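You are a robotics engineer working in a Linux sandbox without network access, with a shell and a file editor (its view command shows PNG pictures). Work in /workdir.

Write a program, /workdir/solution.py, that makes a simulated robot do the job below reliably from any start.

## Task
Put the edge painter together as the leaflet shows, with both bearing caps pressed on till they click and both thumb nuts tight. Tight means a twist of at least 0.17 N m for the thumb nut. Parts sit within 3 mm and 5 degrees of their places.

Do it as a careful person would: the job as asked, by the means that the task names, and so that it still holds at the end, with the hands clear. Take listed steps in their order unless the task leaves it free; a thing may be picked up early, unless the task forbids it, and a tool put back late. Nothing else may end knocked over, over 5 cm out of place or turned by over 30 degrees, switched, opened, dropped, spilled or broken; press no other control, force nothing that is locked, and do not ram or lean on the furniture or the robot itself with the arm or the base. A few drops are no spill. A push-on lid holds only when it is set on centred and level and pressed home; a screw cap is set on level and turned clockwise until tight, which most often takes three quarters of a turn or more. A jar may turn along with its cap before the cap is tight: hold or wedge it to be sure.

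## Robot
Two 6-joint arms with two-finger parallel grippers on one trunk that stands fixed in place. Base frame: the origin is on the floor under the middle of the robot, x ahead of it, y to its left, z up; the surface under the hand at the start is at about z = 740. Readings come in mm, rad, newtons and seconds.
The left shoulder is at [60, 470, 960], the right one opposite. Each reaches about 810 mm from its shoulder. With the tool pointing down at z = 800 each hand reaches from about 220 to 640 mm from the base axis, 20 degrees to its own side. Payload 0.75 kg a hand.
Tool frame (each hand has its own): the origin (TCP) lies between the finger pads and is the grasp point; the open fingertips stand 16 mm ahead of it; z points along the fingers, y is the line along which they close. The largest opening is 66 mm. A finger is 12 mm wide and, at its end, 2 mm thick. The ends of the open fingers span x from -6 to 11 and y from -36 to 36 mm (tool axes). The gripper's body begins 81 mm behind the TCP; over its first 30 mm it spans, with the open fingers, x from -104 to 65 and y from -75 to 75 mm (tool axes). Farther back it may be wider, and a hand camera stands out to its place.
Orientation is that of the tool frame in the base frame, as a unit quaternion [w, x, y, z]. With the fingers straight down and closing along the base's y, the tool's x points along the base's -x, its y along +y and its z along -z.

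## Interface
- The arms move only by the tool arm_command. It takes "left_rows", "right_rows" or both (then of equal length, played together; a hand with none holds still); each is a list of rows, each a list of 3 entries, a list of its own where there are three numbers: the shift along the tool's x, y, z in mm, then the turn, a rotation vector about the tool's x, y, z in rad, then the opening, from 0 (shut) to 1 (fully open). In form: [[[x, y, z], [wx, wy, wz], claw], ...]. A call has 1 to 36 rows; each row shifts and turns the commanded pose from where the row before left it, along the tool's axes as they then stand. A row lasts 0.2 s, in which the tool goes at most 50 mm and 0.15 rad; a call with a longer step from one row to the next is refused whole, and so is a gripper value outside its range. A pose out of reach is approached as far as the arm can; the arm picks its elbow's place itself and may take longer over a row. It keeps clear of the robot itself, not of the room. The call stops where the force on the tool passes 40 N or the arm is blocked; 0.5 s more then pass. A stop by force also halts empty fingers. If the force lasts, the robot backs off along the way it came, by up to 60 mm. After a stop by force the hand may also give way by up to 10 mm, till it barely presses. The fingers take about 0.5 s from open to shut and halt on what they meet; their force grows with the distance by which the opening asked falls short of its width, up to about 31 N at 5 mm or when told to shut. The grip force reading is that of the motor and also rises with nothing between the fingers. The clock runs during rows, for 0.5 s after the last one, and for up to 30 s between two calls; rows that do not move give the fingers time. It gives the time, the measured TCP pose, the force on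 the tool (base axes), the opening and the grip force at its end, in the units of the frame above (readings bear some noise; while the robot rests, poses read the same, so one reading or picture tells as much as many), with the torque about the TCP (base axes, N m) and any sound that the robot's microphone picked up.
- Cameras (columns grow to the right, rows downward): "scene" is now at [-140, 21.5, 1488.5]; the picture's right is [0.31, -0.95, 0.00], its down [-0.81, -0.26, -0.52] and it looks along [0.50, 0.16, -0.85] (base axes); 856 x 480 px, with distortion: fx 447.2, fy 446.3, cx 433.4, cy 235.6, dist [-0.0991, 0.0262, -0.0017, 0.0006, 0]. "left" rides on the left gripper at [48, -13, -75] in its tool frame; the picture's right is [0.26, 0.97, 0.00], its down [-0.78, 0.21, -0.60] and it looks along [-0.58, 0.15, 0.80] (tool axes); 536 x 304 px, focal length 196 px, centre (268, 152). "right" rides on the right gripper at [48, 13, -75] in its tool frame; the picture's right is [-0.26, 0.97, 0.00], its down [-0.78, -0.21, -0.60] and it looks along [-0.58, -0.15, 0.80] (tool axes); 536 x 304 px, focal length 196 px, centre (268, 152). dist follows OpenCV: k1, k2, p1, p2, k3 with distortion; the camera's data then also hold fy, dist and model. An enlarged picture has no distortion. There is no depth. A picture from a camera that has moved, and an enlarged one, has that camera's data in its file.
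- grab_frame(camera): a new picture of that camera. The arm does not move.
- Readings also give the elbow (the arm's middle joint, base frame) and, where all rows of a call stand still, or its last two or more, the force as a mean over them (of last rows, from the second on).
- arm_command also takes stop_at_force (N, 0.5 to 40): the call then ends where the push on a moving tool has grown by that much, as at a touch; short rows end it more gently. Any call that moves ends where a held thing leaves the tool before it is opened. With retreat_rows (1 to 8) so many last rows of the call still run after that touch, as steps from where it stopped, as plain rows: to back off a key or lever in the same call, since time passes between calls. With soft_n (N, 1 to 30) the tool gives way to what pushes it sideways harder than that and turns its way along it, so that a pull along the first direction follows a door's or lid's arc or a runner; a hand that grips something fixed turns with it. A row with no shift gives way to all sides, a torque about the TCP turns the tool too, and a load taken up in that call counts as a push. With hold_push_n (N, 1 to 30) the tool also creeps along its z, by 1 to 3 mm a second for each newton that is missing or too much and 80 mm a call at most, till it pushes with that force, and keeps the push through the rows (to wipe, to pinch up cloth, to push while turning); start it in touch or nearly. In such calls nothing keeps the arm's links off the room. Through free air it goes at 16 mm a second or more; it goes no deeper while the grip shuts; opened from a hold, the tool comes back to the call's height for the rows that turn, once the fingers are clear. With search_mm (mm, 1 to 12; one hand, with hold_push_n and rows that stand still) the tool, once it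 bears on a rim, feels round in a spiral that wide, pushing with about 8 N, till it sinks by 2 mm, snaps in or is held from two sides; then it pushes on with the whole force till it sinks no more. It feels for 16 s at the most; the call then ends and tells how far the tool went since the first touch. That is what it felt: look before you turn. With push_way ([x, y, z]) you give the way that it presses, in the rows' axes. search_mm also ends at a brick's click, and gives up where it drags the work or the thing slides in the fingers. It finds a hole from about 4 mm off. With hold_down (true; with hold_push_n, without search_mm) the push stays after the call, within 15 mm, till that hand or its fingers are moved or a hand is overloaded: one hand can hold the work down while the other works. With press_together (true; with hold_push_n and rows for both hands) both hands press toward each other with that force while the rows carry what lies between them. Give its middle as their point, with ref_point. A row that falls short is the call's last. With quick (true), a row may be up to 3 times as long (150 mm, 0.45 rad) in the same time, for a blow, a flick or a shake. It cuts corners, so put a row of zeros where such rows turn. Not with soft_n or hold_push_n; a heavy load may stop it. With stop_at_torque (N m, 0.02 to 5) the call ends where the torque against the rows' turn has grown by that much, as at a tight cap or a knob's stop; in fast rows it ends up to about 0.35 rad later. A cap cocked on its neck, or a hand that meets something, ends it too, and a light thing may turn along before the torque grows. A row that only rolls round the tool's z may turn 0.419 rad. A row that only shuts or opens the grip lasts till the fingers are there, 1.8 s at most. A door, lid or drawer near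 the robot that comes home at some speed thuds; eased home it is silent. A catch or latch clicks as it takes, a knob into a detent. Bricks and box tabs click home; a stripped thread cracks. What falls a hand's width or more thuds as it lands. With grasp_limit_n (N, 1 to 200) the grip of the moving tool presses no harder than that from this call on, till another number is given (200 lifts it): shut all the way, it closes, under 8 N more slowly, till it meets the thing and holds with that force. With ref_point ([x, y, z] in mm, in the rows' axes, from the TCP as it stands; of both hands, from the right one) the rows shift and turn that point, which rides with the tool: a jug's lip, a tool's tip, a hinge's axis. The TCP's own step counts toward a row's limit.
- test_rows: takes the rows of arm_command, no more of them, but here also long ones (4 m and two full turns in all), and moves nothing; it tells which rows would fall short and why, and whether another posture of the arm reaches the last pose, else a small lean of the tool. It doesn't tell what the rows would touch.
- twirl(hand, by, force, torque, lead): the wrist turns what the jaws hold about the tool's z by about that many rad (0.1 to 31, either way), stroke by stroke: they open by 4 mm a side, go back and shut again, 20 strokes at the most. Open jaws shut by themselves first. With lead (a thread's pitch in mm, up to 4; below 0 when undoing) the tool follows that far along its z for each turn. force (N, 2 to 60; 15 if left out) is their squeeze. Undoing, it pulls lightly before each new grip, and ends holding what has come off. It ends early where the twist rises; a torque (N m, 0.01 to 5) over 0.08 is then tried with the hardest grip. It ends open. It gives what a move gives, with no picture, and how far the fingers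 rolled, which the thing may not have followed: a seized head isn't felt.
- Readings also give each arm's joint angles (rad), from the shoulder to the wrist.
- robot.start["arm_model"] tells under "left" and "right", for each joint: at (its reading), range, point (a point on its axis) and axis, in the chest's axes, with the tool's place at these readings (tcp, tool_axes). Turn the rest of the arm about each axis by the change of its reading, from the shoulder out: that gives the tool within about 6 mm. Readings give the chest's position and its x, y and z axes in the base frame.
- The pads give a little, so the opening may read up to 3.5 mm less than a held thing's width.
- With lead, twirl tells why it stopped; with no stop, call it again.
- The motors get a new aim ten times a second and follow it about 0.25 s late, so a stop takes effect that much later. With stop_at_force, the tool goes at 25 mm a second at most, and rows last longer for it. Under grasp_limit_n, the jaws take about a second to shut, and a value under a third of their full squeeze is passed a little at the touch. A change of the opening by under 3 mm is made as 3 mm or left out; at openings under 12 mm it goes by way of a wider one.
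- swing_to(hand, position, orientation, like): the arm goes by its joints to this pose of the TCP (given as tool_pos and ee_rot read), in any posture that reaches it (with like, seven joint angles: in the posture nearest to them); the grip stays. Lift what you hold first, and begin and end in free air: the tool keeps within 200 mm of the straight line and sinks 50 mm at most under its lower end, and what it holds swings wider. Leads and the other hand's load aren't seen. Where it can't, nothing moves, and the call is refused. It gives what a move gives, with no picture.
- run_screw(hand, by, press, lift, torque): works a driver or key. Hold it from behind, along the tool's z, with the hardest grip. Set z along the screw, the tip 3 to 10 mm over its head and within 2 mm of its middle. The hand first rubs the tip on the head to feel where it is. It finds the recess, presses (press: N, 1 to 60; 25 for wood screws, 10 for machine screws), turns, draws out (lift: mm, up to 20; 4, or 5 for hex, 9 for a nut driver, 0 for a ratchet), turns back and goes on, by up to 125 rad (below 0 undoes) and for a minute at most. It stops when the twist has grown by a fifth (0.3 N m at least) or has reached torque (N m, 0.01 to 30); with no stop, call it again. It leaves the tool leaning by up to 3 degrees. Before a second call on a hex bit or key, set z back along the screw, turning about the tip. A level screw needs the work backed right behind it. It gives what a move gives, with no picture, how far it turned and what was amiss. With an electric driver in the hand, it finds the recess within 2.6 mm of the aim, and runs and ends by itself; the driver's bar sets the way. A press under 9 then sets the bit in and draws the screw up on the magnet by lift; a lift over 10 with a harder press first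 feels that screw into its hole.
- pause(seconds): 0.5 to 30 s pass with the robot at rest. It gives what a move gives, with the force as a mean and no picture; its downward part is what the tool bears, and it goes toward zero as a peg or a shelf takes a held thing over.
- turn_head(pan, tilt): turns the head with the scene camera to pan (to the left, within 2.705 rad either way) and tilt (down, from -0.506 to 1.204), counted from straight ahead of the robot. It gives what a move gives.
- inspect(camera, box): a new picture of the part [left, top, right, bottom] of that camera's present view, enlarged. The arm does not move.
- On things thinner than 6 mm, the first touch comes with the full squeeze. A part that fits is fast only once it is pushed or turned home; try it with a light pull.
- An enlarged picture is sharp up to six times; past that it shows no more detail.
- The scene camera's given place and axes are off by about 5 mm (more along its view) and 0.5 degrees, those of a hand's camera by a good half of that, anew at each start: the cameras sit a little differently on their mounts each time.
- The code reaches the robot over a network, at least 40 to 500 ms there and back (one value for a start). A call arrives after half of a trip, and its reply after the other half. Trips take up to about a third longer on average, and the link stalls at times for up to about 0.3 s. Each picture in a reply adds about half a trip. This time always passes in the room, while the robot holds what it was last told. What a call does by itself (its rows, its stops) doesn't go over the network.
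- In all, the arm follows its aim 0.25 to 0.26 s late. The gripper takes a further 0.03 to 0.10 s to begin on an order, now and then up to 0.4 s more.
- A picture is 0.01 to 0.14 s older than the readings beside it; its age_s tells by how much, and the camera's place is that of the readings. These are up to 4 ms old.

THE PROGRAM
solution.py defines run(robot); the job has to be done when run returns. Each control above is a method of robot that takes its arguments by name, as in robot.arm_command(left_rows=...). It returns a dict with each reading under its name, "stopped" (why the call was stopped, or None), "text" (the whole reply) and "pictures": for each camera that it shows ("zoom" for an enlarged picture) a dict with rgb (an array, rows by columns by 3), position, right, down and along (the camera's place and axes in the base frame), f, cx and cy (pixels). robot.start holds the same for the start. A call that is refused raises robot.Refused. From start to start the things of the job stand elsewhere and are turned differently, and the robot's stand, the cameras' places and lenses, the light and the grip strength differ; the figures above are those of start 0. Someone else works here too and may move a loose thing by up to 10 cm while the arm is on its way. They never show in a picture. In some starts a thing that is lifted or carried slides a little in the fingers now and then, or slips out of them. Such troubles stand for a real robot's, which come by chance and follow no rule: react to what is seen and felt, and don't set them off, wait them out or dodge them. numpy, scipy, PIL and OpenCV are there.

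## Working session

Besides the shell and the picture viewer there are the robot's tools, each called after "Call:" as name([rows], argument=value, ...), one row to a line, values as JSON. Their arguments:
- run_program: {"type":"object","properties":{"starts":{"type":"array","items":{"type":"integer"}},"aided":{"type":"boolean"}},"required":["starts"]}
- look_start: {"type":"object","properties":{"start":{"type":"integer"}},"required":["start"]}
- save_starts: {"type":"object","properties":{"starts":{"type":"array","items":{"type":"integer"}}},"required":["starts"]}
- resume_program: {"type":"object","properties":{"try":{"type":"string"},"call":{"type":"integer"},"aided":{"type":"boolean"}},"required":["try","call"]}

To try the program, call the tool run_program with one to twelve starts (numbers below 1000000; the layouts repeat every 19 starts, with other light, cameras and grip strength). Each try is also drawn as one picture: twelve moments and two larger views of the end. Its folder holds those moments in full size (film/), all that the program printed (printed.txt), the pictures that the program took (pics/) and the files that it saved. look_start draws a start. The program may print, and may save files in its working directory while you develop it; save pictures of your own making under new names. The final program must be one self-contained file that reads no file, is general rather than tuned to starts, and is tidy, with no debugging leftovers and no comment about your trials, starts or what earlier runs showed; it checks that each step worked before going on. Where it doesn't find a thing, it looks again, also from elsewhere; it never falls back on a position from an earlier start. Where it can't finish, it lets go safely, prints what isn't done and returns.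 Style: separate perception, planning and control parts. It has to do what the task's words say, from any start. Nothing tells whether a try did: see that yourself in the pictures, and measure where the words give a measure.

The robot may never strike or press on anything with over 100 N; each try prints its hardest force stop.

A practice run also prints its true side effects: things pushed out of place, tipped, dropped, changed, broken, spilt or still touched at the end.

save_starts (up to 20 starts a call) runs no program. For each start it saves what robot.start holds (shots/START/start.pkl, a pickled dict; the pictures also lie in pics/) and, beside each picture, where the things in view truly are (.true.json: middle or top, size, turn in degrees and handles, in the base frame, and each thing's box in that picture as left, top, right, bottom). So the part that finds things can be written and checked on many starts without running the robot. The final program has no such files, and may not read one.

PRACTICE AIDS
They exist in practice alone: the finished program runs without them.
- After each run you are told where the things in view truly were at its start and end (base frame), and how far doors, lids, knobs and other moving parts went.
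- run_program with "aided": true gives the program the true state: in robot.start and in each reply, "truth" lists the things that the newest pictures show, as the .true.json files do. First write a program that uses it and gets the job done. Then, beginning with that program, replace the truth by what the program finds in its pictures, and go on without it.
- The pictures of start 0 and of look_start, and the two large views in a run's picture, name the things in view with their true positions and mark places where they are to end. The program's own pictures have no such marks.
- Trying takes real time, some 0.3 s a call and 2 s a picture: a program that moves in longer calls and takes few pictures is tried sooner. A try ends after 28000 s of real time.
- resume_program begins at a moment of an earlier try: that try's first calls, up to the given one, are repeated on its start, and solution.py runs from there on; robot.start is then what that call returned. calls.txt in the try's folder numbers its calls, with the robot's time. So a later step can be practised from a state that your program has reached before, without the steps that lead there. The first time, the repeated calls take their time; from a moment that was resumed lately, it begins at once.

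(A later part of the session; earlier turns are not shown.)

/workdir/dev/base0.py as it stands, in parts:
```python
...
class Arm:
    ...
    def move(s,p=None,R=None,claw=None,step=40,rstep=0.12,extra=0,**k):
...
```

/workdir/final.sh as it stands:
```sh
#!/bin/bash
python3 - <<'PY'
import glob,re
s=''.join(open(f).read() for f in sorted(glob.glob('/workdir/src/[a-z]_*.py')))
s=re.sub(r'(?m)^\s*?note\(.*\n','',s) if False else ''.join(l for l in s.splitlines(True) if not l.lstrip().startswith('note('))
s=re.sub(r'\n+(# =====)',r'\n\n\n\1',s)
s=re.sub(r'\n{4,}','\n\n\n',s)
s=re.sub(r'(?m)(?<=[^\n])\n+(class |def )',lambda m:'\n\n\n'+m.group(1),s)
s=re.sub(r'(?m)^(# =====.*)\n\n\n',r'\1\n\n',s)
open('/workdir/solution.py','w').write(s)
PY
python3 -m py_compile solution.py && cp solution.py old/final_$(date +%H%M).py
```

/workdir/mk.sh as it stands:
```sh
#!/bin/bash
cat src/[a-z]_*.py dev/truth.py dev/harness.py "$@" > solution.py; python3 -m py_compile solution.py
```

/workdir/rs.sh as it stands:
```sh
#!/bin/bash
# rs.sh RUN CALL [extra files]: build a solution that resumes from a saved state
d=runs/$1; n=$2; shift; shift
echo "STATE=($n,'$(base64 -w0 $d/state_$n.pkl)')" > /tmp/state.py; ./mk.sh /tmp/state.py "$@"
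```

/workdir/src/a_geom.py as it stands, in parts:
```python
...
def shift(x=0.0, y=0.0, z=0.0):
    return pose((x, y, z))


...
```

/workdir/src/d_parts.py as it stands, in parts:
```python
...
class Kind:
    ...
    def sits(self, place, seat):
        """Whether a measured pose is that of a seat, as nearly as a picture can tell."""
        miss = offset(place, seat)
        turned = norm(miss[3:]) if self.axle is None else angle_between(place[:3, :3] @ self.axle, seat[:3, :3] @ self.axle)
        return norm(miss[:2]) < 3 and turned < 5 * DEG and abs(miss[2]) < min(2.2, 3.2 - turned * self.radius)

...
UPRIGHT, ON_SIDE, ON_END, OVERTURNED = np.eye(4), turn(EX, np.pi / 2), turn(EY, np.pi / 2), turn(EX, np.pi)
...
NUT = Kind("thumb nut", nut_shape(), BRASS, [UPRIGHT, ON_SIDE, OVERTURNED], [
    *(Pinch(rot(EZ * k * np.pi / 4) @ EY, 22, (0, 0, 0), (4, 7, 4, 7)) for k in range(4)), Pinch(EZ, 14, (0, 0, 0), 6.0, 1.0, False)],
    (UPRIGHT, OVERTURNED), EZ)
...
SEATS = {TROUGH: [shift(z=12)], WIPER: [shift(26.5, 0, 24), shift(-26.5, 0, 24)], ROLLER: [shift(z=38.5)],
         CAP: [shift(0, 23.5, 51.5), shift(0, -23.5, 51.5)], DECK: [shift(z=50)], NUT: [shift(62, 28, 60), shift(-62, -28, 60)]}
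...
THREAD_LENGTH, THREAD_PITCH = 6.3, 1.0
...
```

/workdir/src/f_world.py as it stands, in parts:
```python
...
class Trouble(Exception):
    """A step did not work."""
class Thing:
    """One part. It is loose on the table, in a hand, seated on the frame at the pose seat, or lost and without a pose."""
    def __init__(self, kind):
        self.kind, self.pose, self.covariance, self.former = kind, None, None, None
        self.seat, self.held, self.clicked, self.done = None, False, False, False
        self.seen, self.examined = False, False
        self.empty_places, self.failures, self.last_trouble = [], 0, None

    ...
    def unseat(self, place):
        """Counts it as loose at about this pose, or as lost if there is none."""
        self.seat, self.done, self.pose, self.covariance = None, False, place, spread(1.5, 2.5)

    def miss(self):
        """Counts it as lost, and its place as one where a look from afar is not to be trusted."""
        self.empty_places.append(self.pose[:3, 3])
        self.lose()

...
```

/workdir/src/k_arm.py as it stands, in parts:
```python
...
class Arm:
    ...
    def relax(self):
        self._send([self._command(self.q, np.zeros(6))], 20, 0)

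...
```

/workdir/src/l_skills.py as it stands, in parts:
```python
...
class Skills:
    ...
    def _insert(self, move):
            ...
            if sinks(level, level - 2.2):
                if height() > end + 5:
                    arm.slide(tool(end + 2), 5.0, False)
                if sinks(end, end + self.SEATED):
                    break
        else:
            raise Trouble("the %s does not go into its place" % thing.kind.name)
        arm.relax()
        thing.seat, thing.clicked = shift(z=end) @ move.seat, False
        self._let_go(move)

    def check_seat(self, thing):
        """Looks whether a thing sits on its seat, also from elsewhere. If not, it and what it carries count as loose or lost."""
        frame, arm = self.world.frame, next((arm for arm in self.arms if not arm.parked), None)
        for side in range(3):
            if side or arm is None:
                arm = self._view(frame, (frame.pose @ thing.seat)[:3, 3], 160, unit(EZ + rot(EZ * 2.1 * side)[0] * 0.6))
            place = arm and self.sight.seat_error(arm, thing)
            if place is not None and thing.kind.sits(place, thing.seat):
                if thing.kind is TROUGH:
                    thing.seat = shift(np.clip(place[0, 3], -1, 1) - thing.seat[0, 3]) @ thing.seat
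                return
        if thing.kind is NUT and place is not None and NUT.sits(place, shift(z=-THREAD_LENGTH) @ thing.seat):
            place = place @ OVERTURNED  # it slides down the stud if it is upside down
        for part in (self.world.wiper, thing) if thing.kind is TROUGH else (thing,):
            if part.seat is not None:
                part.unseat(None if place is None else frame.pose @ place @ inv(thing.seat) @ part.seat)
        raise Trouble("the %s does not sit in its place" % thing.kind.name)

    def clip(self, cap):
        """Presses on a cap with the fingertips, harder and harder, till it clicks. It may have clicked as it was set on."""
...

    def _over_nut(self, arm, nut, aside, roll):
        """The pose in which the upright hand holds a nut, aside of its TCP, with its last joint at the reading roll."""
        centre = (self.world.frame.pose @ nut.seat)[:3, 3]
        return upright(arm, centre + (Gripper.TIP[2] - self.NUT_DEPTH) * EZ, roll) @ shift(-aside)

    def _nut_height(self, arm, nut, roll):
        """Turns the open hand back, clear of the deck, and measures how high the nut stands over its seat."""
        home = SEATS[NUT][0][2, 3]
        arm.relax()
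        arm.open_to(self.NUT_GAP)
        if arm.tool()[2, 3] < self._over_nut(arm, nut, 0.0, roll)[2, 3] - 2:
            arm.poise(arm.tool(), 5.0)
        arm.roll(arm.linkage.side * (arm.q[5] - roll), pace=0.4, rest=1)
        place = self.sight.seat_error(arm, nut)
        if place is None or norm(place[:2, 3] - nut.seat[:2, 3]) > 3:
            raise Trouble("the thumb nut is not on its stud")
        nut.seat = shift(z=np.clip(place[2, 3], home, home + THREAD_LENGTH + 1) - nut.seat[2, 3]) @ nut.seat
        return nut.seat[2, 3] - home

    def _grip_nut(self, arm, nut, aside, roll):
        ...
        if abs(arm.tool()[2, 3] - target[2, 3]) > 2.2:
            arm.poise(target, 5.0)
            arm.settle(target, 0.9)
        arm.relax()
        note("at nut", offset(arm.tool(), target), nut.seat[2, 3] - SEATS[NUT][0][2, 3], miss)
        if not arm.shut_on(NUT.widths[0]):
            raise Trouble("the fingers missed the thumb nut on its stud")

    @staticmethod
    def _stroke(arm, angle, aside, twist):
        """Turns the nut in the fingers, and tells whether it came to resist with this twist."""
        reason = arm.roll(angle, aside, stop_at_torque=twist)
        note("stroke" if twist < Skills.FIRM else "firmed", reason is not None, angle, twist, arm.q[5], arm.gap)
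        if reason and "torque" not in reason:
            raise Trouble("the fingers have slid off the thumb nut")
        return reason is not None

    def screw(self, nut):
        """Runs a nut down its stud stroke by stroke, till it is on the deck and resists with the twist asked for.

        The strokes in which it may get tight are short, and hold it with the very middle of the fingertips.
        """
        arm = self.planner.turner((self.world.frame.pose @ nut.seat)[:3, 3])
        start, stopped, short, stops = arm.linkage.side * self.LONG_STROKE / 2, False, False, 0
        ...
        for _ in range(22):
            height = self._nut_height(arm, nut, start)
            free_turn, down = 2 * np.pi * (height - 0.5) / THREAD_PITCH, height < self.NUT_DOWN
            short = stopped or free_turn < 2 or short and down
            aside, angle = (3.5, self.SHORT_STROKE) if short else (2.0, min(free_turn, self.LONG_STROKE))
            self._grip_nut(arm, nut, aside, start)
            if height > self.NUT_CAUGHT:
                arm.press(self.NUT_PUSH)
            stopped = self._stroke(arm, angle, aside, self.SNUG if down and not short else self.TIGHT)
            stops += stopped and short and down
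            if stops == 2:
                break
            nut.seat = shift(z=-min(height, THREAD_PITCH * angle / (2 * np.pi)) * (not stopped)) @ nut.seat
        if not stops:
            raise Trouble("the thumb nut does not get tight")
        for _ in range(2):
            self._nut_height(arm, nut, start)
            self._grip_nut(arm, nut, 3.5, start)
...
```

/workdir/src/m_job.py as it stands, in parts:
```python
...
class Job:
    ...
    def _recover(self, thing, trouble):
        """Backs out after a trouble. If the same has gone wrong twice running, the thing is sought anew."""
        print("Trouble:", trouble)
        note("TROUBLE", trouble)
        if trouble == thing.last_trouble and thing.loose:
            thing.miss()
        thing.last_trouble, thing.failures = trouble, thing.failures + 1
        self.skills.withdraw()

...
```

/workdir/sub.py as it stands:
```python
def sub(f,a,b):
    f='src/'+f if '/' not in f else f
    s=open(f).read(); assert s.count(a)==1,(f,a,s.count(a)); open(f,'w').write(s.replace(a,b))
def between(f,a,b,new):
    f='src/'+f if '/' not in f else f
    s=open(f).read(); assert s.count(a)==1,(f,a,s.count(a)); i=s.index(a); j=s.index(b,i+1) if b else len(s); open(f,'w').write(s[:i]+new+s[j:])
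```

```bash
cd /workdir; grep -n "nut\|TROUBLE" runs/063_start187/notes.txt | sed -n 1,400p | grep -v "look \|guess" | cut -c1-170 | sed -n 1,140p; ls runs/063_start187 | grep state | tr '\n' ' '
```

```text
40:5 found thumb nut [523.35  79.78 747.03] [ 0. -0.  1.]
45:5 found thumb nut [368.17 -87.78 747.04] [0. 0. 1.]
189:244 TROUBLE the bearing cap slipped out of the fingers
390:529 STATE thumb nut
391:533 MOVE thumb nut left w22 lean 7>7 skew 0 [524.  80.] -> [390. 189.] seat
399:545 hold thumb nut [0.4 0.2 0.1 | 0.4 -1.3 0.2] 0.80 246
402:549 TROUBLE the thumb nut slipped out of the fingers
403:552 STATE thumb nut
404:556 survey misses thumb nut 0.24 180
405:556    at seat thumb nut [1.1 -0.1 0.8 | 0.6 0.2 0.0] 0.39 0.00 False
406:556    at seat thumb nut [0.3 1.2 0.4 | 0.1 0.2 0.0] 0.38 0.00 False
422:556 found thumb nut [413.46 156.01 803.8 ] [-0.  1.  0.]
424:559 rest thumb nut 0.75 [0. 1. 0.]
425:559 MOVE thumb nut left w22 lean 37>52 skew 0 [413. 157.] -> [378. 263.] 
434:572 hold thumb nut [-0.1 0.5 0.0 | -0.4 0.4 0.3] 0.77 252
437:577 hold thumb nut [-0.1 -0.0 0.1 | 0.2 -0.1 -0.3] 0.83 256
443:587 MOVE thumb nut left w22 lean 0>0 skew 0 [379. 262.] -> [390. 189.] seat
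451:598 hold thumb nut [-0.6 0.0 0.0 | 0.1 -1.1 -0.0] 0.81 240
455:602 hold thumb nut [0.0 0.1 0.1 | 0.2 -0.3 0.0] 0.82 238
458:605 hold thumb nut [-0.1 0.0 -0.0 | 0.1 -0.1 -0.0] 0.82 232
460:611 lowered thumb nut [-0.2 0.1 -0.6 | 0.4 0.3 0.0]
462:615 lowered thumb nut [0.4 0.6 -1.8 | 0.6 0.8 0.1]
465:620 seated thumb nut [-1.2 -0.7 -3.7 | 1.2 -2.3 -0.9] 0.78 308
468:623 seated thumb nut [-1.5 -0.5 -4.1 | 0.8 -2.7 -16.6] 0.76 352
471:626 seated thumb nut [-0.5 0.5 -2.4 | -0.5 -1.9 -0.2] 0.81 256
472:626 TROUBLE the thumb nut does not sit in its place
473:629 STATE thumb nut
474:633 MOVE thumb nut left w22 lean 1>0 skew 0 [389. 189.] -> [390. 190.] seat
482:647 hold thumb nut [-0.4 0.2 0.1 | 0.1 -0.4 -0.0] 0.78 232
486:652 hold thumb nut [-0.1 -0.0 0.1 | -0.1 -0.4 -0.0] 0.78 240
490:655 hold thumb nut [-0.1 -0.0 0.1 | 0.1 -0.1 0.0] 0.79 229
493:660 lowered thumb nut [-0.5 0.8 -4.7 | 0.5 0.4 0.1]
494:662 lowered thumb nut [-0.4 0.8 -3.2 | 0.6 0.6 0.1]
497:667 seated thumb nut [0.2 -1.2 -4.6 | 1.1 -0.1 -2.6] 0.79 310
500:670 seated thumb nut [-1.1 -0.4 -3.6 | -0.5 -2.1 -3.0] 0.77 320
503:673 seated thumb nut [-1.0 0.2 -2.7 | -1.9 -1.3 -2.5] 0.80 338
504:673 TROUBLE the thumb nut does not sit in its place
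505:676 STATE thumb nut
506:680    at seat thumb nut [-1.9 -1.1 -1.7 | 0.7 -0.7 -0.0] 0.81 0.84 False
507:680 found thumb nut False False
510:683 seated thumb nut [0.2 -0.7 -6.2 | 0.1 -0.3 15.9] 0.74 348
513:686 seated thumb nut [0.2 0.1 -4.8 | -1.3 -0.4 0.4] 0.76 352
516:689 seated thumb nut [0.5 -0.6 -5.4 | 0.0 -1.5 1.6] 0.72 316
517:689 TROUBLE the thumb nut does not sit in its place
518:692 STATE thumb nut
519:696    at seat thumb nut [-1.7 -0.8 -1.5 | 0.6 -0.7 -0.0] 0.81 0.84 False
520:696 found thumb nut False False
523:699 seated thumb nut [-0.1 -0.6 -6.8 | -1.1 -0.4 6.2] 0.78 350
526:702 seated thumb nut [-1.1 -0.7 -2.5 | -0.1 -2.1 1.1] 0.79 309
529:705 seated thumb nut [1.8 -0.4 -3.2 | -0.1 -1.1 24.1] 0.80 354
530:705 TROUBLE the thumb nut does not sit in its place
531:708 STATE thumb nut
532:712    at seat thumb nut [-1.8 -0.9 -1.7 | 0.6 -0.7 -0.0] 0.80 0.84 False
533:712 found thumb nut False False
536:715 seated thumb nut [0.9 -1.2 -4.9 | -0.8 0.3 24.3] 0.80 358
539:718 seated thumb nut [0.4 -0.3 -5.0 | 1.9 -0.7 -1.7] 0.79 324
542:721 seated thumb nut [0.9 0.2 -2.8 | -0.6 0.6 -2.4] 0.80 312
543:721 TROUBLE the thumb nut does not sit in its place
544:724 STATE thumb nut
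545:728    at seat thumb nut [-1.9 -0.9 -1.7 | 0.6 -0.7 -0.0] 0.80 0.84 False
546:728 found thumb nut False False
549:731 seated thumb nut [0.6 -0.6 -4.7 | 0.8 -0.6 1.3] 0.75 314
552:734 seated thumb nut [-3.8 1.0 -3.1 | 0.1 -0.3 -17.3] 0.81 286
555:737 seated thumb nut [1.3 -0.6 -3.9 | 0.1 -1.6 15.3] 0.78 354
556:737 TROUBLE the thumb nut does not sit in its place
557:740 STATE thumb nut
558:744    at seat thumb nut [-1.8 -0.8 -1.6 | 0.5 -0.6 -0.0] 0.80 0.84 False
559:744 found thumb nut False False
562:747 seated thumb nut [-1.1 -0.7 -3.9 | -0.4 -2.4 -2.1] 0.74 320
566:750 seated thumb nut [-0.3 0.7 -2.0 | -1.2 -0.0 -1.2] 0.81 314
572:758 seated thumb nut [-0.6 -0.9 -5.1 | 1.6 -1.5 5.9] 0.78 304
575:764 at nut [-0.1 0.3 0.9 | 0.0 0.1 -0.3] 1.19 [1.4 -0.2 31.4 | 0.2 0.2 0.3]
581:771 seated thumb nut [-1.1 -1.1 0.4 | 1.0 -2.8 -1.6] 0.76 316
585:778 at nut [0.3 -0.0 -0.5 | -0.0 0.1 -0.0] 0.86 [1.1 -3.5 4.0 | -0.2 -0.1 0.5]
591:785 seated thumb nut [-0.6 -0.8 -0.4 | -0.7 -0.3 -0.1] 0.74 304
594:790 at nut [-0.7 0.0 0.5 | 0.3 0.3 -0.0] 0.13 [3.7 -4.5 3.9 | -0.4 -0.1 0.6]
600:797 seated thumb nut [-0.7 -0.6 0.1 | -0.3 0.2 0.3] 0.74 310
603:801 at nut [0.2 -0.8 0.4 | 0.0 0.0 -0.1] 0.11 [5.5 -2.3 5.2 | -0.1 -0.2 0.6]
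609:808 seated thumb nut [-0.2 -0.8 0.0 | -0.2 0.9 0.2] 0.75 318
612:816 at nut [1.2 0.1 0.8 | -0.2 0.1 -0.0] 0.05 [5.1 -1.4 4.2 | -0.0 -0.3 0.5]
618:823 seated thumb nut [-0.5 -0.9 0.1 | -0.4 -0.5 0.6] 0.76 318
621:828 at nut [0.4 0.2 -0.0 | 0.3 0.2 -0.4] 0.12 [4.8 -2.3 4.8 | -0.6 0.0 1.4]
627:835 seated thumb nut [-0.2 -0.6 0.1 | -0.2 0.6 0.9] 0.75 336
630:842 at nut [0.8 -0.1 -1.0 | -0.0 0.2 -0.1] 0.14 [6.0 -1.5 4.5 | -0.0 -0.1 1.2]
636:849 seated thumb nut [-0.0 -0.6 0.1 | -0.3 0.5 -0.1] 0.77 312
639:855 at nut [-0.1 1.2 -1.7 | 0.0 0.2 -0.1] 0.06 [6.0 -1.1 3.5 | -0.3 0.1 0.8]
645:862 seated thumb nut [0.3 -0.7 -0.0 | -0.3 0.3 -0.0] 0.76 306
648:871 at nut [1.2 -0.4 -0.5 | 0.0 0.1 -0.2] 0.00 [6.0 -0.3 3.8 | -0.3 -0.1 1.5]
654:878 seated thumb nut [-0.3 -0.5 0.2 | -0.6 0.4 0.0] 0.74 318
657:884 at nut [-0.1 -0.3 0.0 | -0.4 -0.2 -0.1] 0.16 [5.0 -2.4 3.6 | -0.4 0.1 0.8]
663:891 seated thumb nut [-0.5 -0.5 0.0 | -0.2 0.7 0.0] 0.75 308
666:898 at nut [0.5 0.2 -0.2 | 0.1 0.5 -0.1] 0.01 [5.8 -2.7 5.4 | -1.0 -0.4 0.8]
672:905 seated thumb nut [-0.4 -0.6 0.0 | -0.6 0.5 0.0] 0.75 308
675:911 at nut [-0.2 0.4 -0.7 | -0.1 0.1 -0.1] 0.00 [6.3 -2.0 4.7 | -0.6 0.4 1.3]
681:918 seated thumb nut [-0.5 -0.7 0.0 | -0.1 0.0 0.6] 0.75 318
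684:926 at nut [0.1 -0.6 -0.2 | -0.3 0.7 0.1] 0.00 [6.1 -2.5 4.3 | -0.7 -0.2 1.3]
690:933 seated thumb nut [-0.3 -0.5 0.0 | -0.3 -0.4 1.1] 0.74 348
693:941 at nut [0.7 -0.0 -0.5 | -0.1 1.0 -0.0] 0.00 [5.7 -2.6 3.9 | -1.0 0.6 2.0]
699:948 seated thumb nut [-0.4 -0.6 0.0 | -0.3 0.5 0.7] 0.73 348
702:956 at nut [0.4 -0.3 0.6 | 0.1 0.8 -0.2] 0.00 [5.7 -3.0 3.9 | -0.8 0.9 2.2]
708:963 seated thumb nut [-0.3 -0.4 0.0 | -0.4 0.8 0.3] 0.75 320
711:969 at nut [-0.1 -0.5 -1.0 | -0.3 0.8 0.3] 0.01 [4.9 -3.6 4.6 | -0.6 1.0 1.9]
717:976 seated thumb nut [-0.3 -0.7 -0.2 | -0.6 -0.2 0.7] 0.74 326
720:981 at nut [0.7 -1.1 0.3 | -0.3 0.3 -0.1] 0.00 [6.5 -2.4 4.4 | -0.9 0.7 2.4]
726:988 seated thumb nut [-0.2 -0.7 0.0 | -0.6 0.3 -0.7] 0.75 348
729:994 at nut [1.6 -1.2 0.7 | 0.0 0.4 -0.0] 0.02 [5.3 -2.0 4.3 | -0.8 0.5 1.8]
735:1001 seated thumb nut [-0.3 -0.8 0.0 | -0.2 0.4 0.3] 0.75 320
738:1006 at nut [0.2 0.3 -0.2 | 0.0 0.3 0.0] 0.00 [5.0 -3.3 3.6 | -0.6 0.4 1.8]
744:1013 seated thumb nut [-0.3 0.2 -0.1 | -0.6 0.1 0.5] 0.76 314
747:1019 at nut [0.9 -0.6 -0.5 | -0.2 0.2 0.2] 0.00 [5.8 -2.2 4.7 | -0.7 0.2 1.4]
753:1026 seated thumb nut [-0.2 -0.9 0.0 | 0.0 0.6 0.1] 0.74 318
758:1047 at nut [2.6 1.7 -0.9 | 0.5 1.2 0.9] 0.04 [5.4 -1.8 3.5 | -0.8 0.4 1.5]
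764:1054 seated thumb nut [-0.0 -0.7 -0.4 | 0.0 0.5 0.2] 0.73 280
767:1062 at nut [0.8 0.9 -1.6 | 0.1 1.0 0.4] 0.00 [7.5 -1.9 4.1 | -0.5 1.4 2.5]
771:1064 TROUBLE the thumb nut does not get tight
772:1067 STATE thumb nut
775:1074 seated thumb nut [-0.3 -0.9 -0.6 | 0.2 -2.1 0.3] 0.78 320
780:1082 seated thumb nut [-0.7 -1.0 1.1 | 0.8 -2.3 0.4] 0.78 248
783:1095 at nut [-1.6 -1.4 -0.9 | -1.1 -1.5 -0.3] 1.12 [-9.2 -5.6 21.3 | 0.2 0.2 -0.7]
789:1102 seated thumb nut [-0.2 -0.1 -0.2 | -0.7 0.1 0.0] 0.77 299
791:1104 at nut [-0.8 -1.9 1.0 | -0.7 -1.4 0.3] 0.30 [-0.7 -4.7 0.9 | -0.9 -1.7 -0.9]
797:1111 seated thumb nut [-0.3 -1.1 0.3 | -0.0 0.1 -0.4] 0.77 300
799:1115 at nut [-0.6 -0.6 1.8 | -0.2 -1.3 0.0] 0.40 [1.0 -3.6 2.2 | -0.9 -1.6 -0.1]
805:1122 seated thumb nut [-0.1 -0.5 0.4 | -0.7 -0.4 -0.5] 0.77 302
811:1133 at nut [-0.1 -0.9 0.0 | -0.2 0.2 0.2] 0.52 [2.6 -1.7 4.2 | -0.5 -1.5 -0.2]
817:1140 seated thumb nut [-0.6 -0.2 -0.1 | -0.1 0.8 0.3] 0.77 320
821:1150 at nut [0.2 -0.3 -1.0 | -0.3 -0.3 0.4] 0.21 [2.8 -2.0 2.6 | -0.4 0.1 0.9]
827:1157 seated thumb nut [-0.2 -0.4 0.3 | -0.7 0.1 -0.3] 0.76 320
829:1161 at nut [0.5 -0.1 1.7 | 0.0 0.2 0.1] 0.32 [3.4 -1.6 2.0 | -0.5 -0.4 0.8]
835:1168 seated thumb nut [-0.5 -0.3 0.1 | -0.4 0.5 0.1] 0.74 320
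837:1171 at nut [-0.5 0.1 -0.5 | 0.7 1.1 -0.1] 0.17 [4.0 -1.7 5.6 | -0.3 0.1 1.2]
843:1178 seated thumb nut [-0.1 0.1 0.1 | -0.3 0.7 0.1] 0.77 318
845:1180 at nut [0.7 0.6 -0.4 | 0.0 0.2 0.0] 0.09 [4.5 -0.9 2.7 | 0.4 0.9 1.2]
851:1187 seated thumb nut [0.3 -0.5 0.2 | -0.0 0.2 0.4] 0.76 316
855:1195 at nut [0.1 0.4 -0.6 | -0.4 -0.5 0.2] 0.24 [4.5 0.3 2.4 | -0.3 0.1 1.4]
861:1202 seated thumb nut [-0.1 -1.0 0.3 | 0.2 -1.0 -0.3] 0.76 302
864:1207 at nut [0.0 -0.5 -0.1 | -0.2 -0.4 0.5] 0.30 [5.8 -0.8 3.3 | -0.9 -0.7 1.3]
870:1214 seated thumb nut [-0.3 -1.0 0.3 | -0.0 -0.9 0.4] 0.75 320
873:1219 at nut [-0.7 1.0 -1.8 | 0.3 0.2 -0.0] 0.39 [5.0 -2.0 3.4 | -0.7 -0.5 1.0]
879:1226 seated thumb nut [0.5 -0.6 0.3 | 1.0 -0.6 0.0] 0.77 296
state_1067.pkl state_1074.pkl state_110.pkl state_129.pkl state_1386.pkl state_1394.pkl state_150.pkl state_169.pkl state_1743.pkl state_1750.pkl state_190.pkl state_2097.pkl state_2104.pkl state_2459.pkl state_2466.pkl state_247.pkl state_2800.pkl state_2807.pkl state_3151.pkl state_3158.pkl state_323.pkl state_3487.pkl state_3494.pkl state_352.pkl state_3829.pkl state_3836.pkl state_4213.pkl state_4220.pkl state_428.pkl state_4529.pkl state_4536.pkl state_460.pkl state_4839.pkl state_4846.pkl state_510.pkl state_529.pkl state_547.pkl state_55.pkl state_552.pkl state_599.pkl state_629.pkl state_649.pkl state_676.pkl state_692.pkl state_708.pkl state_72.pkl state_724.pkl state_740.pkl state_750.pkl 
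```

```bash
cd /workdir; cat > dev/t95.py <<'E'
import glob,re,collections,numpy as np
H=collections.defaultdict(list)
for f in sorted(glob.glob('runs/0[4-6]*/notes.txt')):
    if '063_start187' in f: continue
    k=None
    for l in open(f):
        if 'STATE insert' in l: k=0
        m=re.search(r'at nut \[.*?\] (-?[\d.]+)',l)
        if m and k is not None:
            H[k].append((float(m.group(1)),f)); k+=1
for k in sorted(H)[:12]:
    v=np.array([h for h,_ in H[k]]); print(k,len(v),np.percentile(v,[0,1,5,50,95,100]).round(2), sorted(H[k])[:3])
print({k:len(v) for k,v in H.items()})
E
python3 dev/t95.py
```

```text
0 158 [5.17 5.32 5.68 6.54 7.28 7.3 ] [(5.17, 'runs/041_start90/notes.txt'), (5.31, 'runs/041_start110/notes.txt'), (5.32, 'runs/041_start97/notes.txt')]
1 158 [4.16 4.4  4.62 5.28 5.81 6.39] [(4.16, 'runs/045_start131/notes.txt'), (4.34, 'runs/041_start90/notes.txt'), (4.44, 'runs/041_start110/notes.txt')]
2 158 [3.32 3.42 3.78 4.46 4.99 5.41] [(3.32, 'runs/041_start90/notes.txt'), (3.39, 'runs/041_start110/notes.txt'), (3.44, 'runs/045_start131/notes.txt')]
3 158 [2.44 2.57 2.93 3.62 4.23 4.79] [(2.44, 'runs/045_start131/notes.txt'), (2.49, 'runs/041_start90/notes.txt'), (2.63, 'runs/041_start97/notes.txt')]
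4 158 [1.68 1.77 2.04 2.82 3.4  3.88] [(1.68, 'runs/045_start131/notes.txt'), (1.72, 'runs/041_start97/notes.txt'), (1.81, 'runs/040_start79/notes.txt')]
5 158 [0.67 0.86 1.23 1.96 2.64 3.25] [(0.67, 'runs/045_start131/notes.txt'), (0.82, 'runs/041_start97/notes.txt'), (0.89, 'runs/041_start110/notes.txt')]
6 158 [0.   0.14 0.39 1.08 1.73 2.36] [(0.0, 'runs/041_start97/notes.txt'), (0.11, 'runs/040_start86/notes.txt'), (0.17, 'runs/041_start110/notes.txt')]
7 158 [0.   0.   0.   0.46 0.87 1.61] [(0.0, 'runs/040_start76/notes.txt'), (0.0, 'runs/040_start78/notes.txt'), (0.0, 'runs/040_start79/notes.txt')]
8 158 [0.   0.   0.   0.28 0.83 1.58] [(0.0, 'runs/040_start76/notes.txt'), (0.0, 'runs/040_start77/notes.txt'), (0.0, 'runs/040_start78/notes.txt')]
9 157 [0.   0.   0.   0.28 0.84 1.75] [(0.0, 'runs/040_start76/notes.txt'), (0.0, 'runs/040_start77/notes.txt'), (0.0, 'runs/040_start78/notes.txt')]
10 95 [0.   0.   0.   0.34 0.87 1.29] [(0.0, 'runs/040_start77/notes.txt'), (0.0, 'runs/040_start77/notes.txt'), (0.0, 'runs/041_start97/notes.txt')]
11 55 [0.   0.   0.   0.21 0.73 1.15] [(0.0, 'runs/045_start130/notes.txt'), (0.0, 'runs/046_start133/notes.txt'), (0.0, 'runs/046_start133/notes.txt')]
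{0: 158, 1: 158, 2: 158, 3: 158, 4: 158, 5: 158, 6: 158, 7: 158, 8: 158, 9: 157, 10: 95, 11: 55, 12: 32, 13: 8, 14: 2, 15: 1, 16: 1}
```

```bash
cd /workdir; cat > /tmp/e.py <<'E'
from sub import *
L='src/l_skills.py'
sub(L,'''        thing.seat, thing.clicked = shift(z=end) @ move.seat, False
''','''        thing.seat, thing.clicked, thing.turns = shift(z=end) @ move.seat, False, 0.0
''')
sub(L,'''            if place is not None and thing.kind.sits(place, thing.seat):
''','''            if place is not None and thing.kind.sits(place, self._on_stud(thing, place) if thing.kind is NUT else thing.seat):
''')
sub(L,'''        if thing.kind is NUT and place is not None and NUT.sits(place, shift(z=-THREAD_LENGTH) @ thing.seat):
            place = place @ OVERTURNED  # it slides down the stud if it is upside down
''','')
sub(L,'''    def _over_nut(self, arm, nut, aside, roll):
''','''    @staticmethod
    def _on_stud(nut, place):
        """Of a nut's poses on its stud, that which is nearest to a measured one."""
        home = SEATS[NUT][0][2, 3]
        return shift(z=np.clip(place[2, 3], home, home + THREAD_LENGTH + 1) - nut.seat[2, 3]) @ nut.seat

    def _over_nut(self, arm, nut, aside, roll):
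''')
sub(L,'''        """Turns the open hand back, clear of the deck, and measures how high the nut stands over its seat."""
        home = SEATS[NUT][0][2, 3]
        arm.relax()
''','''        """Turns the open hand back, clear of the deck, and measures how high the nut stands over its seat.

        A nut that is much lower than its turns account for is upside down, and has slid over the thread.
        """
        arm.relax()
''')
sub(L,'''        nut.seat = shift(z=np.clip(place[2, 3], home, home + THREAD_LENGTH + 1) - nut.seat[2, 3]) @ nut.seat
        return nut.seat[2, 3] - home
''','''        nut.seat = self._on_stud(nut, place)
        height = nut.seat[2, 3] - SEATS[NUT][0][2, 3]
        if height + nut.turns * THREAD_PITCH < THREAD_LENGTH / 2:
            nut.unseat(self.world.frame.pose @ nut.seat @ OVERTURNED)
            raise Trouble("the thumb nut is upside down")
        return height
''')
sub(L,'''            stopped = self._stroke(arm, angle, aside, self.SNUG if down and not short else self.TIGHT)
''','''            nut.turns += angle / (2 * np.pi)
            stopped = self._stroke(arm, angle, aside, self.SNUG if down and not short else self.TIGHT)
''')
sub('src/f_world.py','''        self.seen, self.examined = False, False
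''','''        self.seen, self.examined, self.turns = False, False, 0.0
''')
sub('src/m_job.py','''        if trouble == thing.last_trouble and thing.loose:
            thing.miss()
        thing.last_trouble, thing.failures = trouble, thing.failures + 1
''','''        again = trouble == thing.last_trouble
        if again and thing.loose:
            thing.miss()
        thing.last_trouble, thing.failures = None if again else trouble, thing.failures + 1
''')
E
python3 /tmp/e.py; cat dev/x34.py; cat dev/harness.py | head -120
```

```text
def main(robot):
    job=Job(robot)
    for a in job.skills.arms: a.jump(a.q)
    try: job.assemble()
    except Trouble as t: print('Giving up',t)
    job.leave();print([t.kind.name for t in job.unfinished()])
class Log:
    def __init__(s,robot): s.r=robot; s.log=[]; s.start=robot.start; s.n=0; s.Refused=robot.Refused; s.clock=0; s.truth=robot.start.get('truth')
    def __getattr__(s,n):
        def f(**k):
            try: r=getattr(s.r,n)(**k)
            except s.Refused as e: s.n+=1;note('REFUSED',n,e);raise
            s.n+=1; s.clock=r.get('clock',s.clock)
            if r.get('truth'): s.truth=r['truth']
            extra={a:b for a,b in r.items() if a not in s.start and not a.endswith('mean force') and a not in ('stopped','text','pictures','taken','stops so far') and 'allow a turn' not in a and 'times;' not in a and not a.startswith('stopped in')}
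            if extra or r.get('stopped'): note('EXTRA',n,r.get('stopped'),extra)
            s.log.append((s.n,n,k,{a:(b if a!='pictures' else {c:{x:y for x,y in p.items() if x!='rgb'} for c,p in b.items()}) for a,b in r.items()}))
            return r
        return f
LOG=None;LOOKS=[];NOTES=[]
def fmt(a):
    if isinstance(a,np.ndarray) and a.shape==(6,): return '[%s | %s]'%(' '.join('%.1f'%x for x in a[:3]),' '.join('%.1f'%x for x in a[3:]/DEG))
    if isinstance(a,(float,np.floating)): return '%.2f'%a
    return str(a).replace('\n',' ; ')
def note(*a): NOTES.append('%d %s'%(LOG.n,' '.join(fmt(x) for x in a)))
def draw(pic,cam,bodies):
    im=np.ascontiguousarray(np.clip(255*(pic.rgb[...,::-1].clip(0)/255)**0.7,0,255).astype('u1'))
    t=Traces(pic,cam,bodies,4)
    if len(t.body):
        gap,tr=t.match(np.zeros(len(t.body)),0.9)
        for p,w in zip(t.pixels,tr):
            cv2.circle(im,tuple(int(v) for v in np.round(p*16)),12,(0,255,0) if w>0.4 else (0,0,255),-1,cv2.LINE_AA,4)
    return im
def hook():
    look,measure,transfer,drag=Sight.look,Sight._measure,Skills.transfer,Skills.drag
    def look2(s,arm,*a,**k):
        before=arm.calibration.state.copy();t0=time.time()
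        rec=dict(hand=arm.hand,mount=arm.mount,gap=arm.gap,hold=arm.hold if arm.load else None,held=s.world.things.index(arm.load) if arm.load else None,things=[(t.kind.name,t.pose,t.covariance,t.seat,t.held) for t in s.world.things],mat=s.world.mat)
        try: look(s,arm,*a,**k)
        finally:
            cam=s.camera;bodies=[Body(MAT,s.world.mat)]+list(s.bodies.values())
            note('look',arm.hand,offset(arm.tool(),arm.calibration.tool(arm.q,before)),'sup %.2f n %d'%(cam.support,cam.count),' '.join('%s%d'%(t.kind.name.split()[-1][:2],100*b.support) for t,b in s.bodies.items() if b.count>=20),'%.1fs'%(time.time()-t0))
            cv2.imwrite('L%03d.jpg'%LOG.n,np.hstack([draw(p,cam,bodies) for p in s.pictures]))
            LOOKS.append(dict(rec,n=LOG.n,q=arm.q.copy(),cam=cam.pose,cov=cam.covariance))
    def measure2(s,thing,body,camera,*wide):
        b=measure(s,thing,body,camera,*wide)
        rest=[Body(x.shape,x.pose) for t,x in s.bodies.items() if t is not thing]
        cv2.imwrite('L%03d.jpg'%LOG.n,np.hstack([draw(p,camera,[Body(MAT,s.world.mat),b]+rest) for p in s.pictures]))
        return b
    def describe(m):
        th=m.thing;t=m.taking(th.pose);g=m.goal@m.grip
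        note('MOVE',th.kind.name,m.arm.hand,'w%d lean %d>%d skew %d'%(m.width,np.degrees(np.arccos(min(1,-t[2,2]))),np.degrees(np.arccos(min(1,-g[2,2]))),m.skew/DEG),th.pose[:2,3].round(),'->',m.goal[:2,3].round(),'seat' if m.seat is not None else '')
    def transfer2(s,m): describe(m);transfer(s,m)
    def drag2(s,m): describe(m);drag(s,m)
    Sight.look,Sight._measure,Skills.transfer,Skills.drag=look2,measure2,transfer2,drag2
main=run
def run(robot):
    global LOG
    LOG=Log(robot);hook();t0=time.time()
    try: main(LOG)
    except Exception:
        import traceback;note(traceback.format_exc());print(traceback.format_exc()[-700:])
    finally:
        print('calls',LOG.n,'clock %.0f real %.0f'%(LOG.clock,time.time()-t0))
        open('notes.txt','w').write('\n'.join(NOTES)+'\n')
        pickle.dump(LOG.log,open('log.pkl','wb'));pickle.dump(LOOKS,open('looks.pkl','wb'))
import io,base64
def _kinds(): return {k:v for k,v in globals().items() if isinstance(v,Kind)}
class _P(pickle.Pickler):
    def persistent_id(s,o):
        if isinstance(o,Log): return 'robot'
        if isinstance(o,(Picture,itertools.cycle)): return 'none'
        if isinstance(o,Kind): return next((k for k,v in _kinds().items() if v is o),None)
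        if isinstance(o,type) and o.__name__ in globals() and globals()[o.__name__] is o: return o.__name__
class _U(pickle.Unpickler):
    def persistent_load(s,i): return LOG if i=='robot' else None if i=='none' else globals()[i]
def save_state(job):
    sight=job.sight;keep=sight.pictures,sight.camera,sight.bodies;sight.pictures=sight.camera=sight.bodies=None
    try:
        with open('state_%d.pkl'%LOG.n,'wb') as f: _P(f).dump(job)
    except Exception as e: note('no state',e)
    sight.pictures,sight.camera,sight.bodies=keep
STATE=None;JOB=None
def hook_job():
    install,init,screw,insert=Job._install,Job.__init__,Skills.screw,Skills._insert
    def install2(s,thing):
        if thing.done: return
        save_state(s);note('STATE',thing.kind.name);install(s,thing)
    def init2(s,robot):
        global JOB
        JOB=s
        if STATE is None: return init(s,robot)
        s.__dict__.update(_U(io.BytesIO(base64.b64decode(STATE[1]))).load().__dict__);s.head_poses=itertools.cycle(s.HEAD_POSES);s.world.sounds='';s.world.leaflet_line=170;LOG.n=STATE[0]
    def screw2(s,nut): save_state(JOB);note('STATE screw');r=screw(s,nut);LOG.grab_frame(camera=[a for a in s.arms if not a.parked][0].hand);note('  final yaw',nut_yaws());return r
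    def insert2(s,m): save_state(JOB);note('STATE insert');insert(s,m)
    Job._install,Job.__init__,Skills.screw,Skills._insert=install2,init2,screw2,insert2
    prepare=Job._prepare
    Job._prepare=lambda s,f: None if STATE else prepare(s,f)
hook_job()
def nut_yaws():
    t=LOG.truth or []
    f=[x for x in t if 'painter frame' in x['name']]
    return f and (f[0]['centre'][:2],f[0]['yaw'],[(n['yaw']-f[0]['yaw'])%360 for n in t if 'thumb' in n['name'] and n['centre'][2]>760])
def hook_nut():
    grip,shut=Skills._grip_nut,Arm.shut_on
    def grip2(s,*a):
        grip(s,*a);note('  yaw',nut_yaws())
    def shut2(s,w):
        r=shut(s,w);note('  shut',s.gap,LOG.log[-1][3].get(s.hand+'_finger_force'));return r
    Skills._grip_nut,Arm.shut_on=grip2,shut2
hook_nut()
```

```bash
cd /workdir; cat > dev/x40.py <<'E'
Thing.turns=0.0
E
./rs.sh 063_start187 599 dev/x34.py dev/x40.py; grep -n "^599\|^ *599" runs/063_start187/calls.txt | head -3
```

```text
599:599 880.4 s arm_command
```

Call:
resume_program(try="063_start187", call=599, aided=true)

```text
start 187: the program ran to its end; ended at 1572 s after 453 calls; force stops 0; side effects: none; picture: runs/064_start187/film.png
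truly, at the start (base frame, mm): edge painter frame middle [423.0, 136.0, 772.0], turned -87.0 degrees; paint trough middle [316.0, 179.0, 751.0], turned -20.0 degrees; paint roller middle [282.0, 273.0, 764.0], turned -65.0 degrees; paint wiper middle [474.0, 360.0, 751.0], turned 124.0 degrees; guide deck middle [518.0, -78.0, 748.0], turned -85.0 degrees; bearing cap middle [343.0, -10.0, 745.0], turned 152.0 degrees; bearing cap middle [400.0, -172.0, 745.0], turned -21.0 degrees; thumb nut middle [526.0, 88.0, 747.0], turned -46.0 degrees; thumb nut middle [372.0, -81.0, 747.0], turned -78.0 degrees; roller cradle middle [282.0, 273.0, 754.0], turned -65.0 degrees; case lid middle [390.0, -300.0, 767.0], turned 0.0 degrees; oval turn lock middle [395.0, 445.0, 749.0], turned -90.0 degrees; knurled handle nut middle [320.0, 460.0, 748.0], turned -90.0 degrees; knurled handle nut middle [265.0, 460.0, 748.0], turned -90.0 degrees; edge painter leaflet middle [714.0, 128.0, 873.0], turned -100.0 degrees; name card frame middle [480.0, 450.0, 744.0], turned -90.0 degrees
truly, at the end (base frame, mm): edge painter frame middle [409.0, 133.0, 772.0], turned -95.0 degrees; paint trough middle [409.0, 133.0, 763.0], turned -95.0 degrees; paint roller middle [408.0, 133.0, 779.0], turned -95.0 degrees; paint wiper middle [411.0, 159.0, 775.0], turned 85.0 degrees; guide deck middle [409.0, 134.0, 798.0], turned -95.0 degrees; bearing cap middle [433.0, 131.0, 792.0], turned 85.0 degrees; bearing cap middle [386.0, 135.0, 793.0], turned 85.0 degrees; thumb nut middle [387.0, 197.0, 800.0], turned -70.0 degrees; thumb nut middle [432.0, 69.0, 800.0], turned 6.0 degrees; long divider middle [336.0, -540.0, 762.0], turned -90.0 degrees; short divider middle [304.0, -540.0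, 762.0], turned -90.0 degrees; knurled handle nut middle [320.0, 460.0, 748.0], turned -90.0 degrees; short divider middle [272.0, -540.0, 762.0], turned -90.0 degrees; rivet cap middle [320.0, 521.0, 745.0], turned -90.0 degrees; knurled handle nut middle [265.0, 460.0, 748.0], turned -90.0 degrees; strap keeper middle [385.0, 525.0, 744.0], turned -90.0 degrees
Trouble: the thumb nut is upside down
[]
calls 1052 clock 1572 real 405
```

```bash
cd /workdir; grep "TROUBLE\|MOVE\|at nut\|stroke\|firmed\|stopped" runs/064_start187/notes.txt | cut -c1-150 | head -90
```

```text
601 MOVE thumb nut left w22 lean 0>0 skew 0 [378. 262.] -> [390. 189.] seat
629 TROUBLE the thumb nut is upside down
636 MOVE thumb nut left w22 lean 36>52 skew 0 [389. 190.] -> [318. 183.] 
663 MOVE thumb nut left w22 lean 7>7 skew 0 [311. 181.] -> [317.  23.] 
686 MOVE thumb nut right w22 lean 52>37 skew 0 [317.  26.] -> [337.   3.] 
712 MOVE thumb nut left w22 lean 7>7 skew 0 [337.   4.] -> [390. 190.] seat
757 at nut [0.6 0.3 -0.7 | 0.0 -0.1 -0.0] 6.86 [-1.7 -2.0 23.4 | -0.4 0.0 -0.0]
760 stroke False 5.30 0.18 -2.64 20.50
767 at nut [0.5 0.3 -0.9 | 0.3 -0.3 0.3] 5.49 [-0.7 -1.0 -1.0 | 0.3 -0.1 -0.1]
770 stroke False 5.30 0.18 -2.63 20.50
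777 at nut [-1.1 0.6 -0.9 | 1.0 -0.2 -0.4] 4.94 [0.0 -1.8 -1.3 | 0.5 -0.5 -1.1]
780 stroke False 5.30 0.18 -2.64 20.50
787 at nut [-0.1 -0.3 -0.6 | 0.5 0.4 -0.5] 3.82 [-0.8 -2.6 -0.7 | 1.1 -0.3 -1.9]
789 stroke False 5.30 0.18 -2.66 20.50
796 at nut [0.2 -0.2 0.1 | 1.1 0.5 -0.7] 3.14 [0.8 -2.2 -0.2 | 0.7 0.3 -0.7]
798 stroke False 5.30 0.18 -2.66 20.50
805 at nut [1.5 0.1 -0.3 | 0.4 -0.3 -0.5] 2.14 [1.2 -3.0 1.4 | 1.1 0.5 -1.1]
807 stroke False 5.30 0.12 -2.66 20.50
814 at nut [0.7 -0.9 1.5 | 0.8 0.1 -1.6] 1.14 [1.4 -2.9 1.3 | 0.4 -0.2 -1.2]
816 stroke False 4.03 0.12 -1.39 20.50
825 at nut [0.8 -0.7 1.4 | 0.4 0.1 -0.7] 0.59 [1.5 -4.4 2.5 | 1.0 0.0 -1.4]
827 stroke False 1.50 0.18 1.13 20.50
837 at nut [1.3 -0.6 -0.6 | 0.1 -0.2 -1.6] 0.29 [3.5 -2.6 2.8 | 0.3 0.1 -0.1]
839 EXTRA arm_command stopped in row 10 (left hand): the torque grew by the amount asked; the commanded pose is now the measured one {}
840 stroke True 1.50 0.18 1.33 20.90
849 at nut [1.1 -0.5 0.5 | 0.5 0.5 0.3] 0.09 [3.1 -1.5 0.2 | 0.0 0.1 0.2]
851 EXTRA arm_command stopped in row 3 (left hand): the torque grew by the amount asked; the commanded pose is now the measured one {}
852 stroke True 1.50 0.18 2.55 20.50
860 at nut [0.8 -0.6 0.2 | 0.4 0.4 0.5] 0.47 [1.1 -1.4 0.3 | 0.2 0.5 0.1]
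862 EXTRA arm_command stopped in row 4 (left hand): the torque grew by the amount asked; the commanded pose is now the measured one {}
863 firmed True 1.00 0.24 2.45 20.50
870 MOVE thumb nut left w22 lean 14>15 skew 0 [368. -88.] -> [450.  71.] seat
917 at nut [0.4 0.5 0.9 | -0.1 -0.2 0.1] 6.58 [-2.8 -0.1 23.7 | 0.0 0.1 0.0]
920 stroke False 5.30 0.18 -2.64 20.50
927 at nut [-0.9 -0.0 0.5 | 0.2 -0.2 0.4] 4.93 [-0.1 -2.0 1.8 | -0.0 -0.4 -0.5]
930 stroke False 5.30 0.18 -2.63 20.50
938 at nut [-0.2 -0.8 0.3 | 0.1 -0.2 -0.5] 4.31 [-1.4 -1.5 0.4 | 0.3 -0.3 -0.3]
940 stroke False 5.30 0.18 -2.65 20.50
947 at nut [0.3 -0.3 1.0 | 0.2 -0.1 -0.3] 3.33 [0.2 -1.9 1.3 | 0.0 -0.1 -0.2]
949 stroke False 5.30 0.18 -2.65 20.50
956 at nut [0.4 -0.4 1.4 | 0.4 -0.2 -0.5] 2.48 [0.1 -1.6 1.6 | 0.3 -0.2 -0.4]
958 stroke False 5.30 0.18 -2.65 20.50
969 at nut [-0.4 0.2 -0.2 | 0.3 -0.0 -1.2] 1.60 [-0.3 -1.8 2.3 | 0.5 -0.2 -0.6]
971 stroke False 5.30 0.12 -2.66 20.50
978 at nut [-0.8 -0.5 0.4 | 0.7 0.5 -0.6] 0.58 [-1.1 -2.9 0.4 | 0.4 0.2 -0.5]
980 stroke False 1.50 0.18 1.14 20.50
987 at nut [0.2 -0.3 -0.0 | -0.1 0.2 -1.2] 0.33 [4.4 -1.8 2.6 | 0.6 0.8 0.3]
989 stroke False 1.50 0.18 1.12 20.50
997 at nut [0.7 -0.0 1.5 | 0.6 1.0 -0.9] 0.00 [3.8 -1.2 0.1 | 0.2 0.6 0.4]
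999 stroke False 1.50 0.18 1.12 20.70
1008 at nut [0.8 -0.3 0.4 | -0.2 0.2 -0.7] 0.00 [4.6 -1.9 1.8 | 0.7 0.9 0.2]
1010 stroke False 1.50 0.18 1.13 20.90
1019 at nut [0.7 0.6 -0.4 | 0.7 1.1 -0.2] 0.00 [4.4 -2.3 1.8 | -0.1 0.3 0.3]
1021 EXTRA arm_command stopped in row 8 (left hand): the torque grew by the amount asked; the commanded pose is now the measured one {}
1022 stroke True 1.50 0.18 1.72 20.20
1034 at nut [-0.7 -0.3 0.3 | 0.0 -0.2 0.9] 0.00 [5.2 1.9 0.6 | 0.9 1.3 0.8]
1036 EXTRA arm_command stopped in row 2 (left hand): the torque grew by the amount asked; the commanded pose is now the measured one {}
1037 stroke True 1.50 0.18 2.63 20.70
1044 at nut [1.0 -0.5 0.6 | -0.3 -0.4 1.2] 0.00 [0.7 -1.2 0.3 | -0.3 -0.4 -0.1]
1046 EXTRA arm_command stopped in row 5 (left hand): the torque grew by the amount asked; the commanded pose is now the measured one {}
1047 firmed True 1.00 0.24 2.15 20.50
```

```bash
cd /workdir; cp -r src old/src_064; ./final.sh; python3 lint.py; wc solution.py; grep -n "note(\|truth\|open(" solution.py | head
```

```text
never read: {'run': [2326]}
undefined: set()
lines 2334 longest 139 over 140: 0
[(2292, 'print("Trouble:", trouble)'), (2331, 'print("Giving up:", trouble)'), (2334, 'print("Not done: " + ", ".join(missing) if missing else "The edge painter is put together.")')]
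  2334  14842 122984 solution.py
1629:        self._note(robot.start)
1633:    def _note(self, reply):
1677:        self._note(reply)
1688:                self._note(reply)
```

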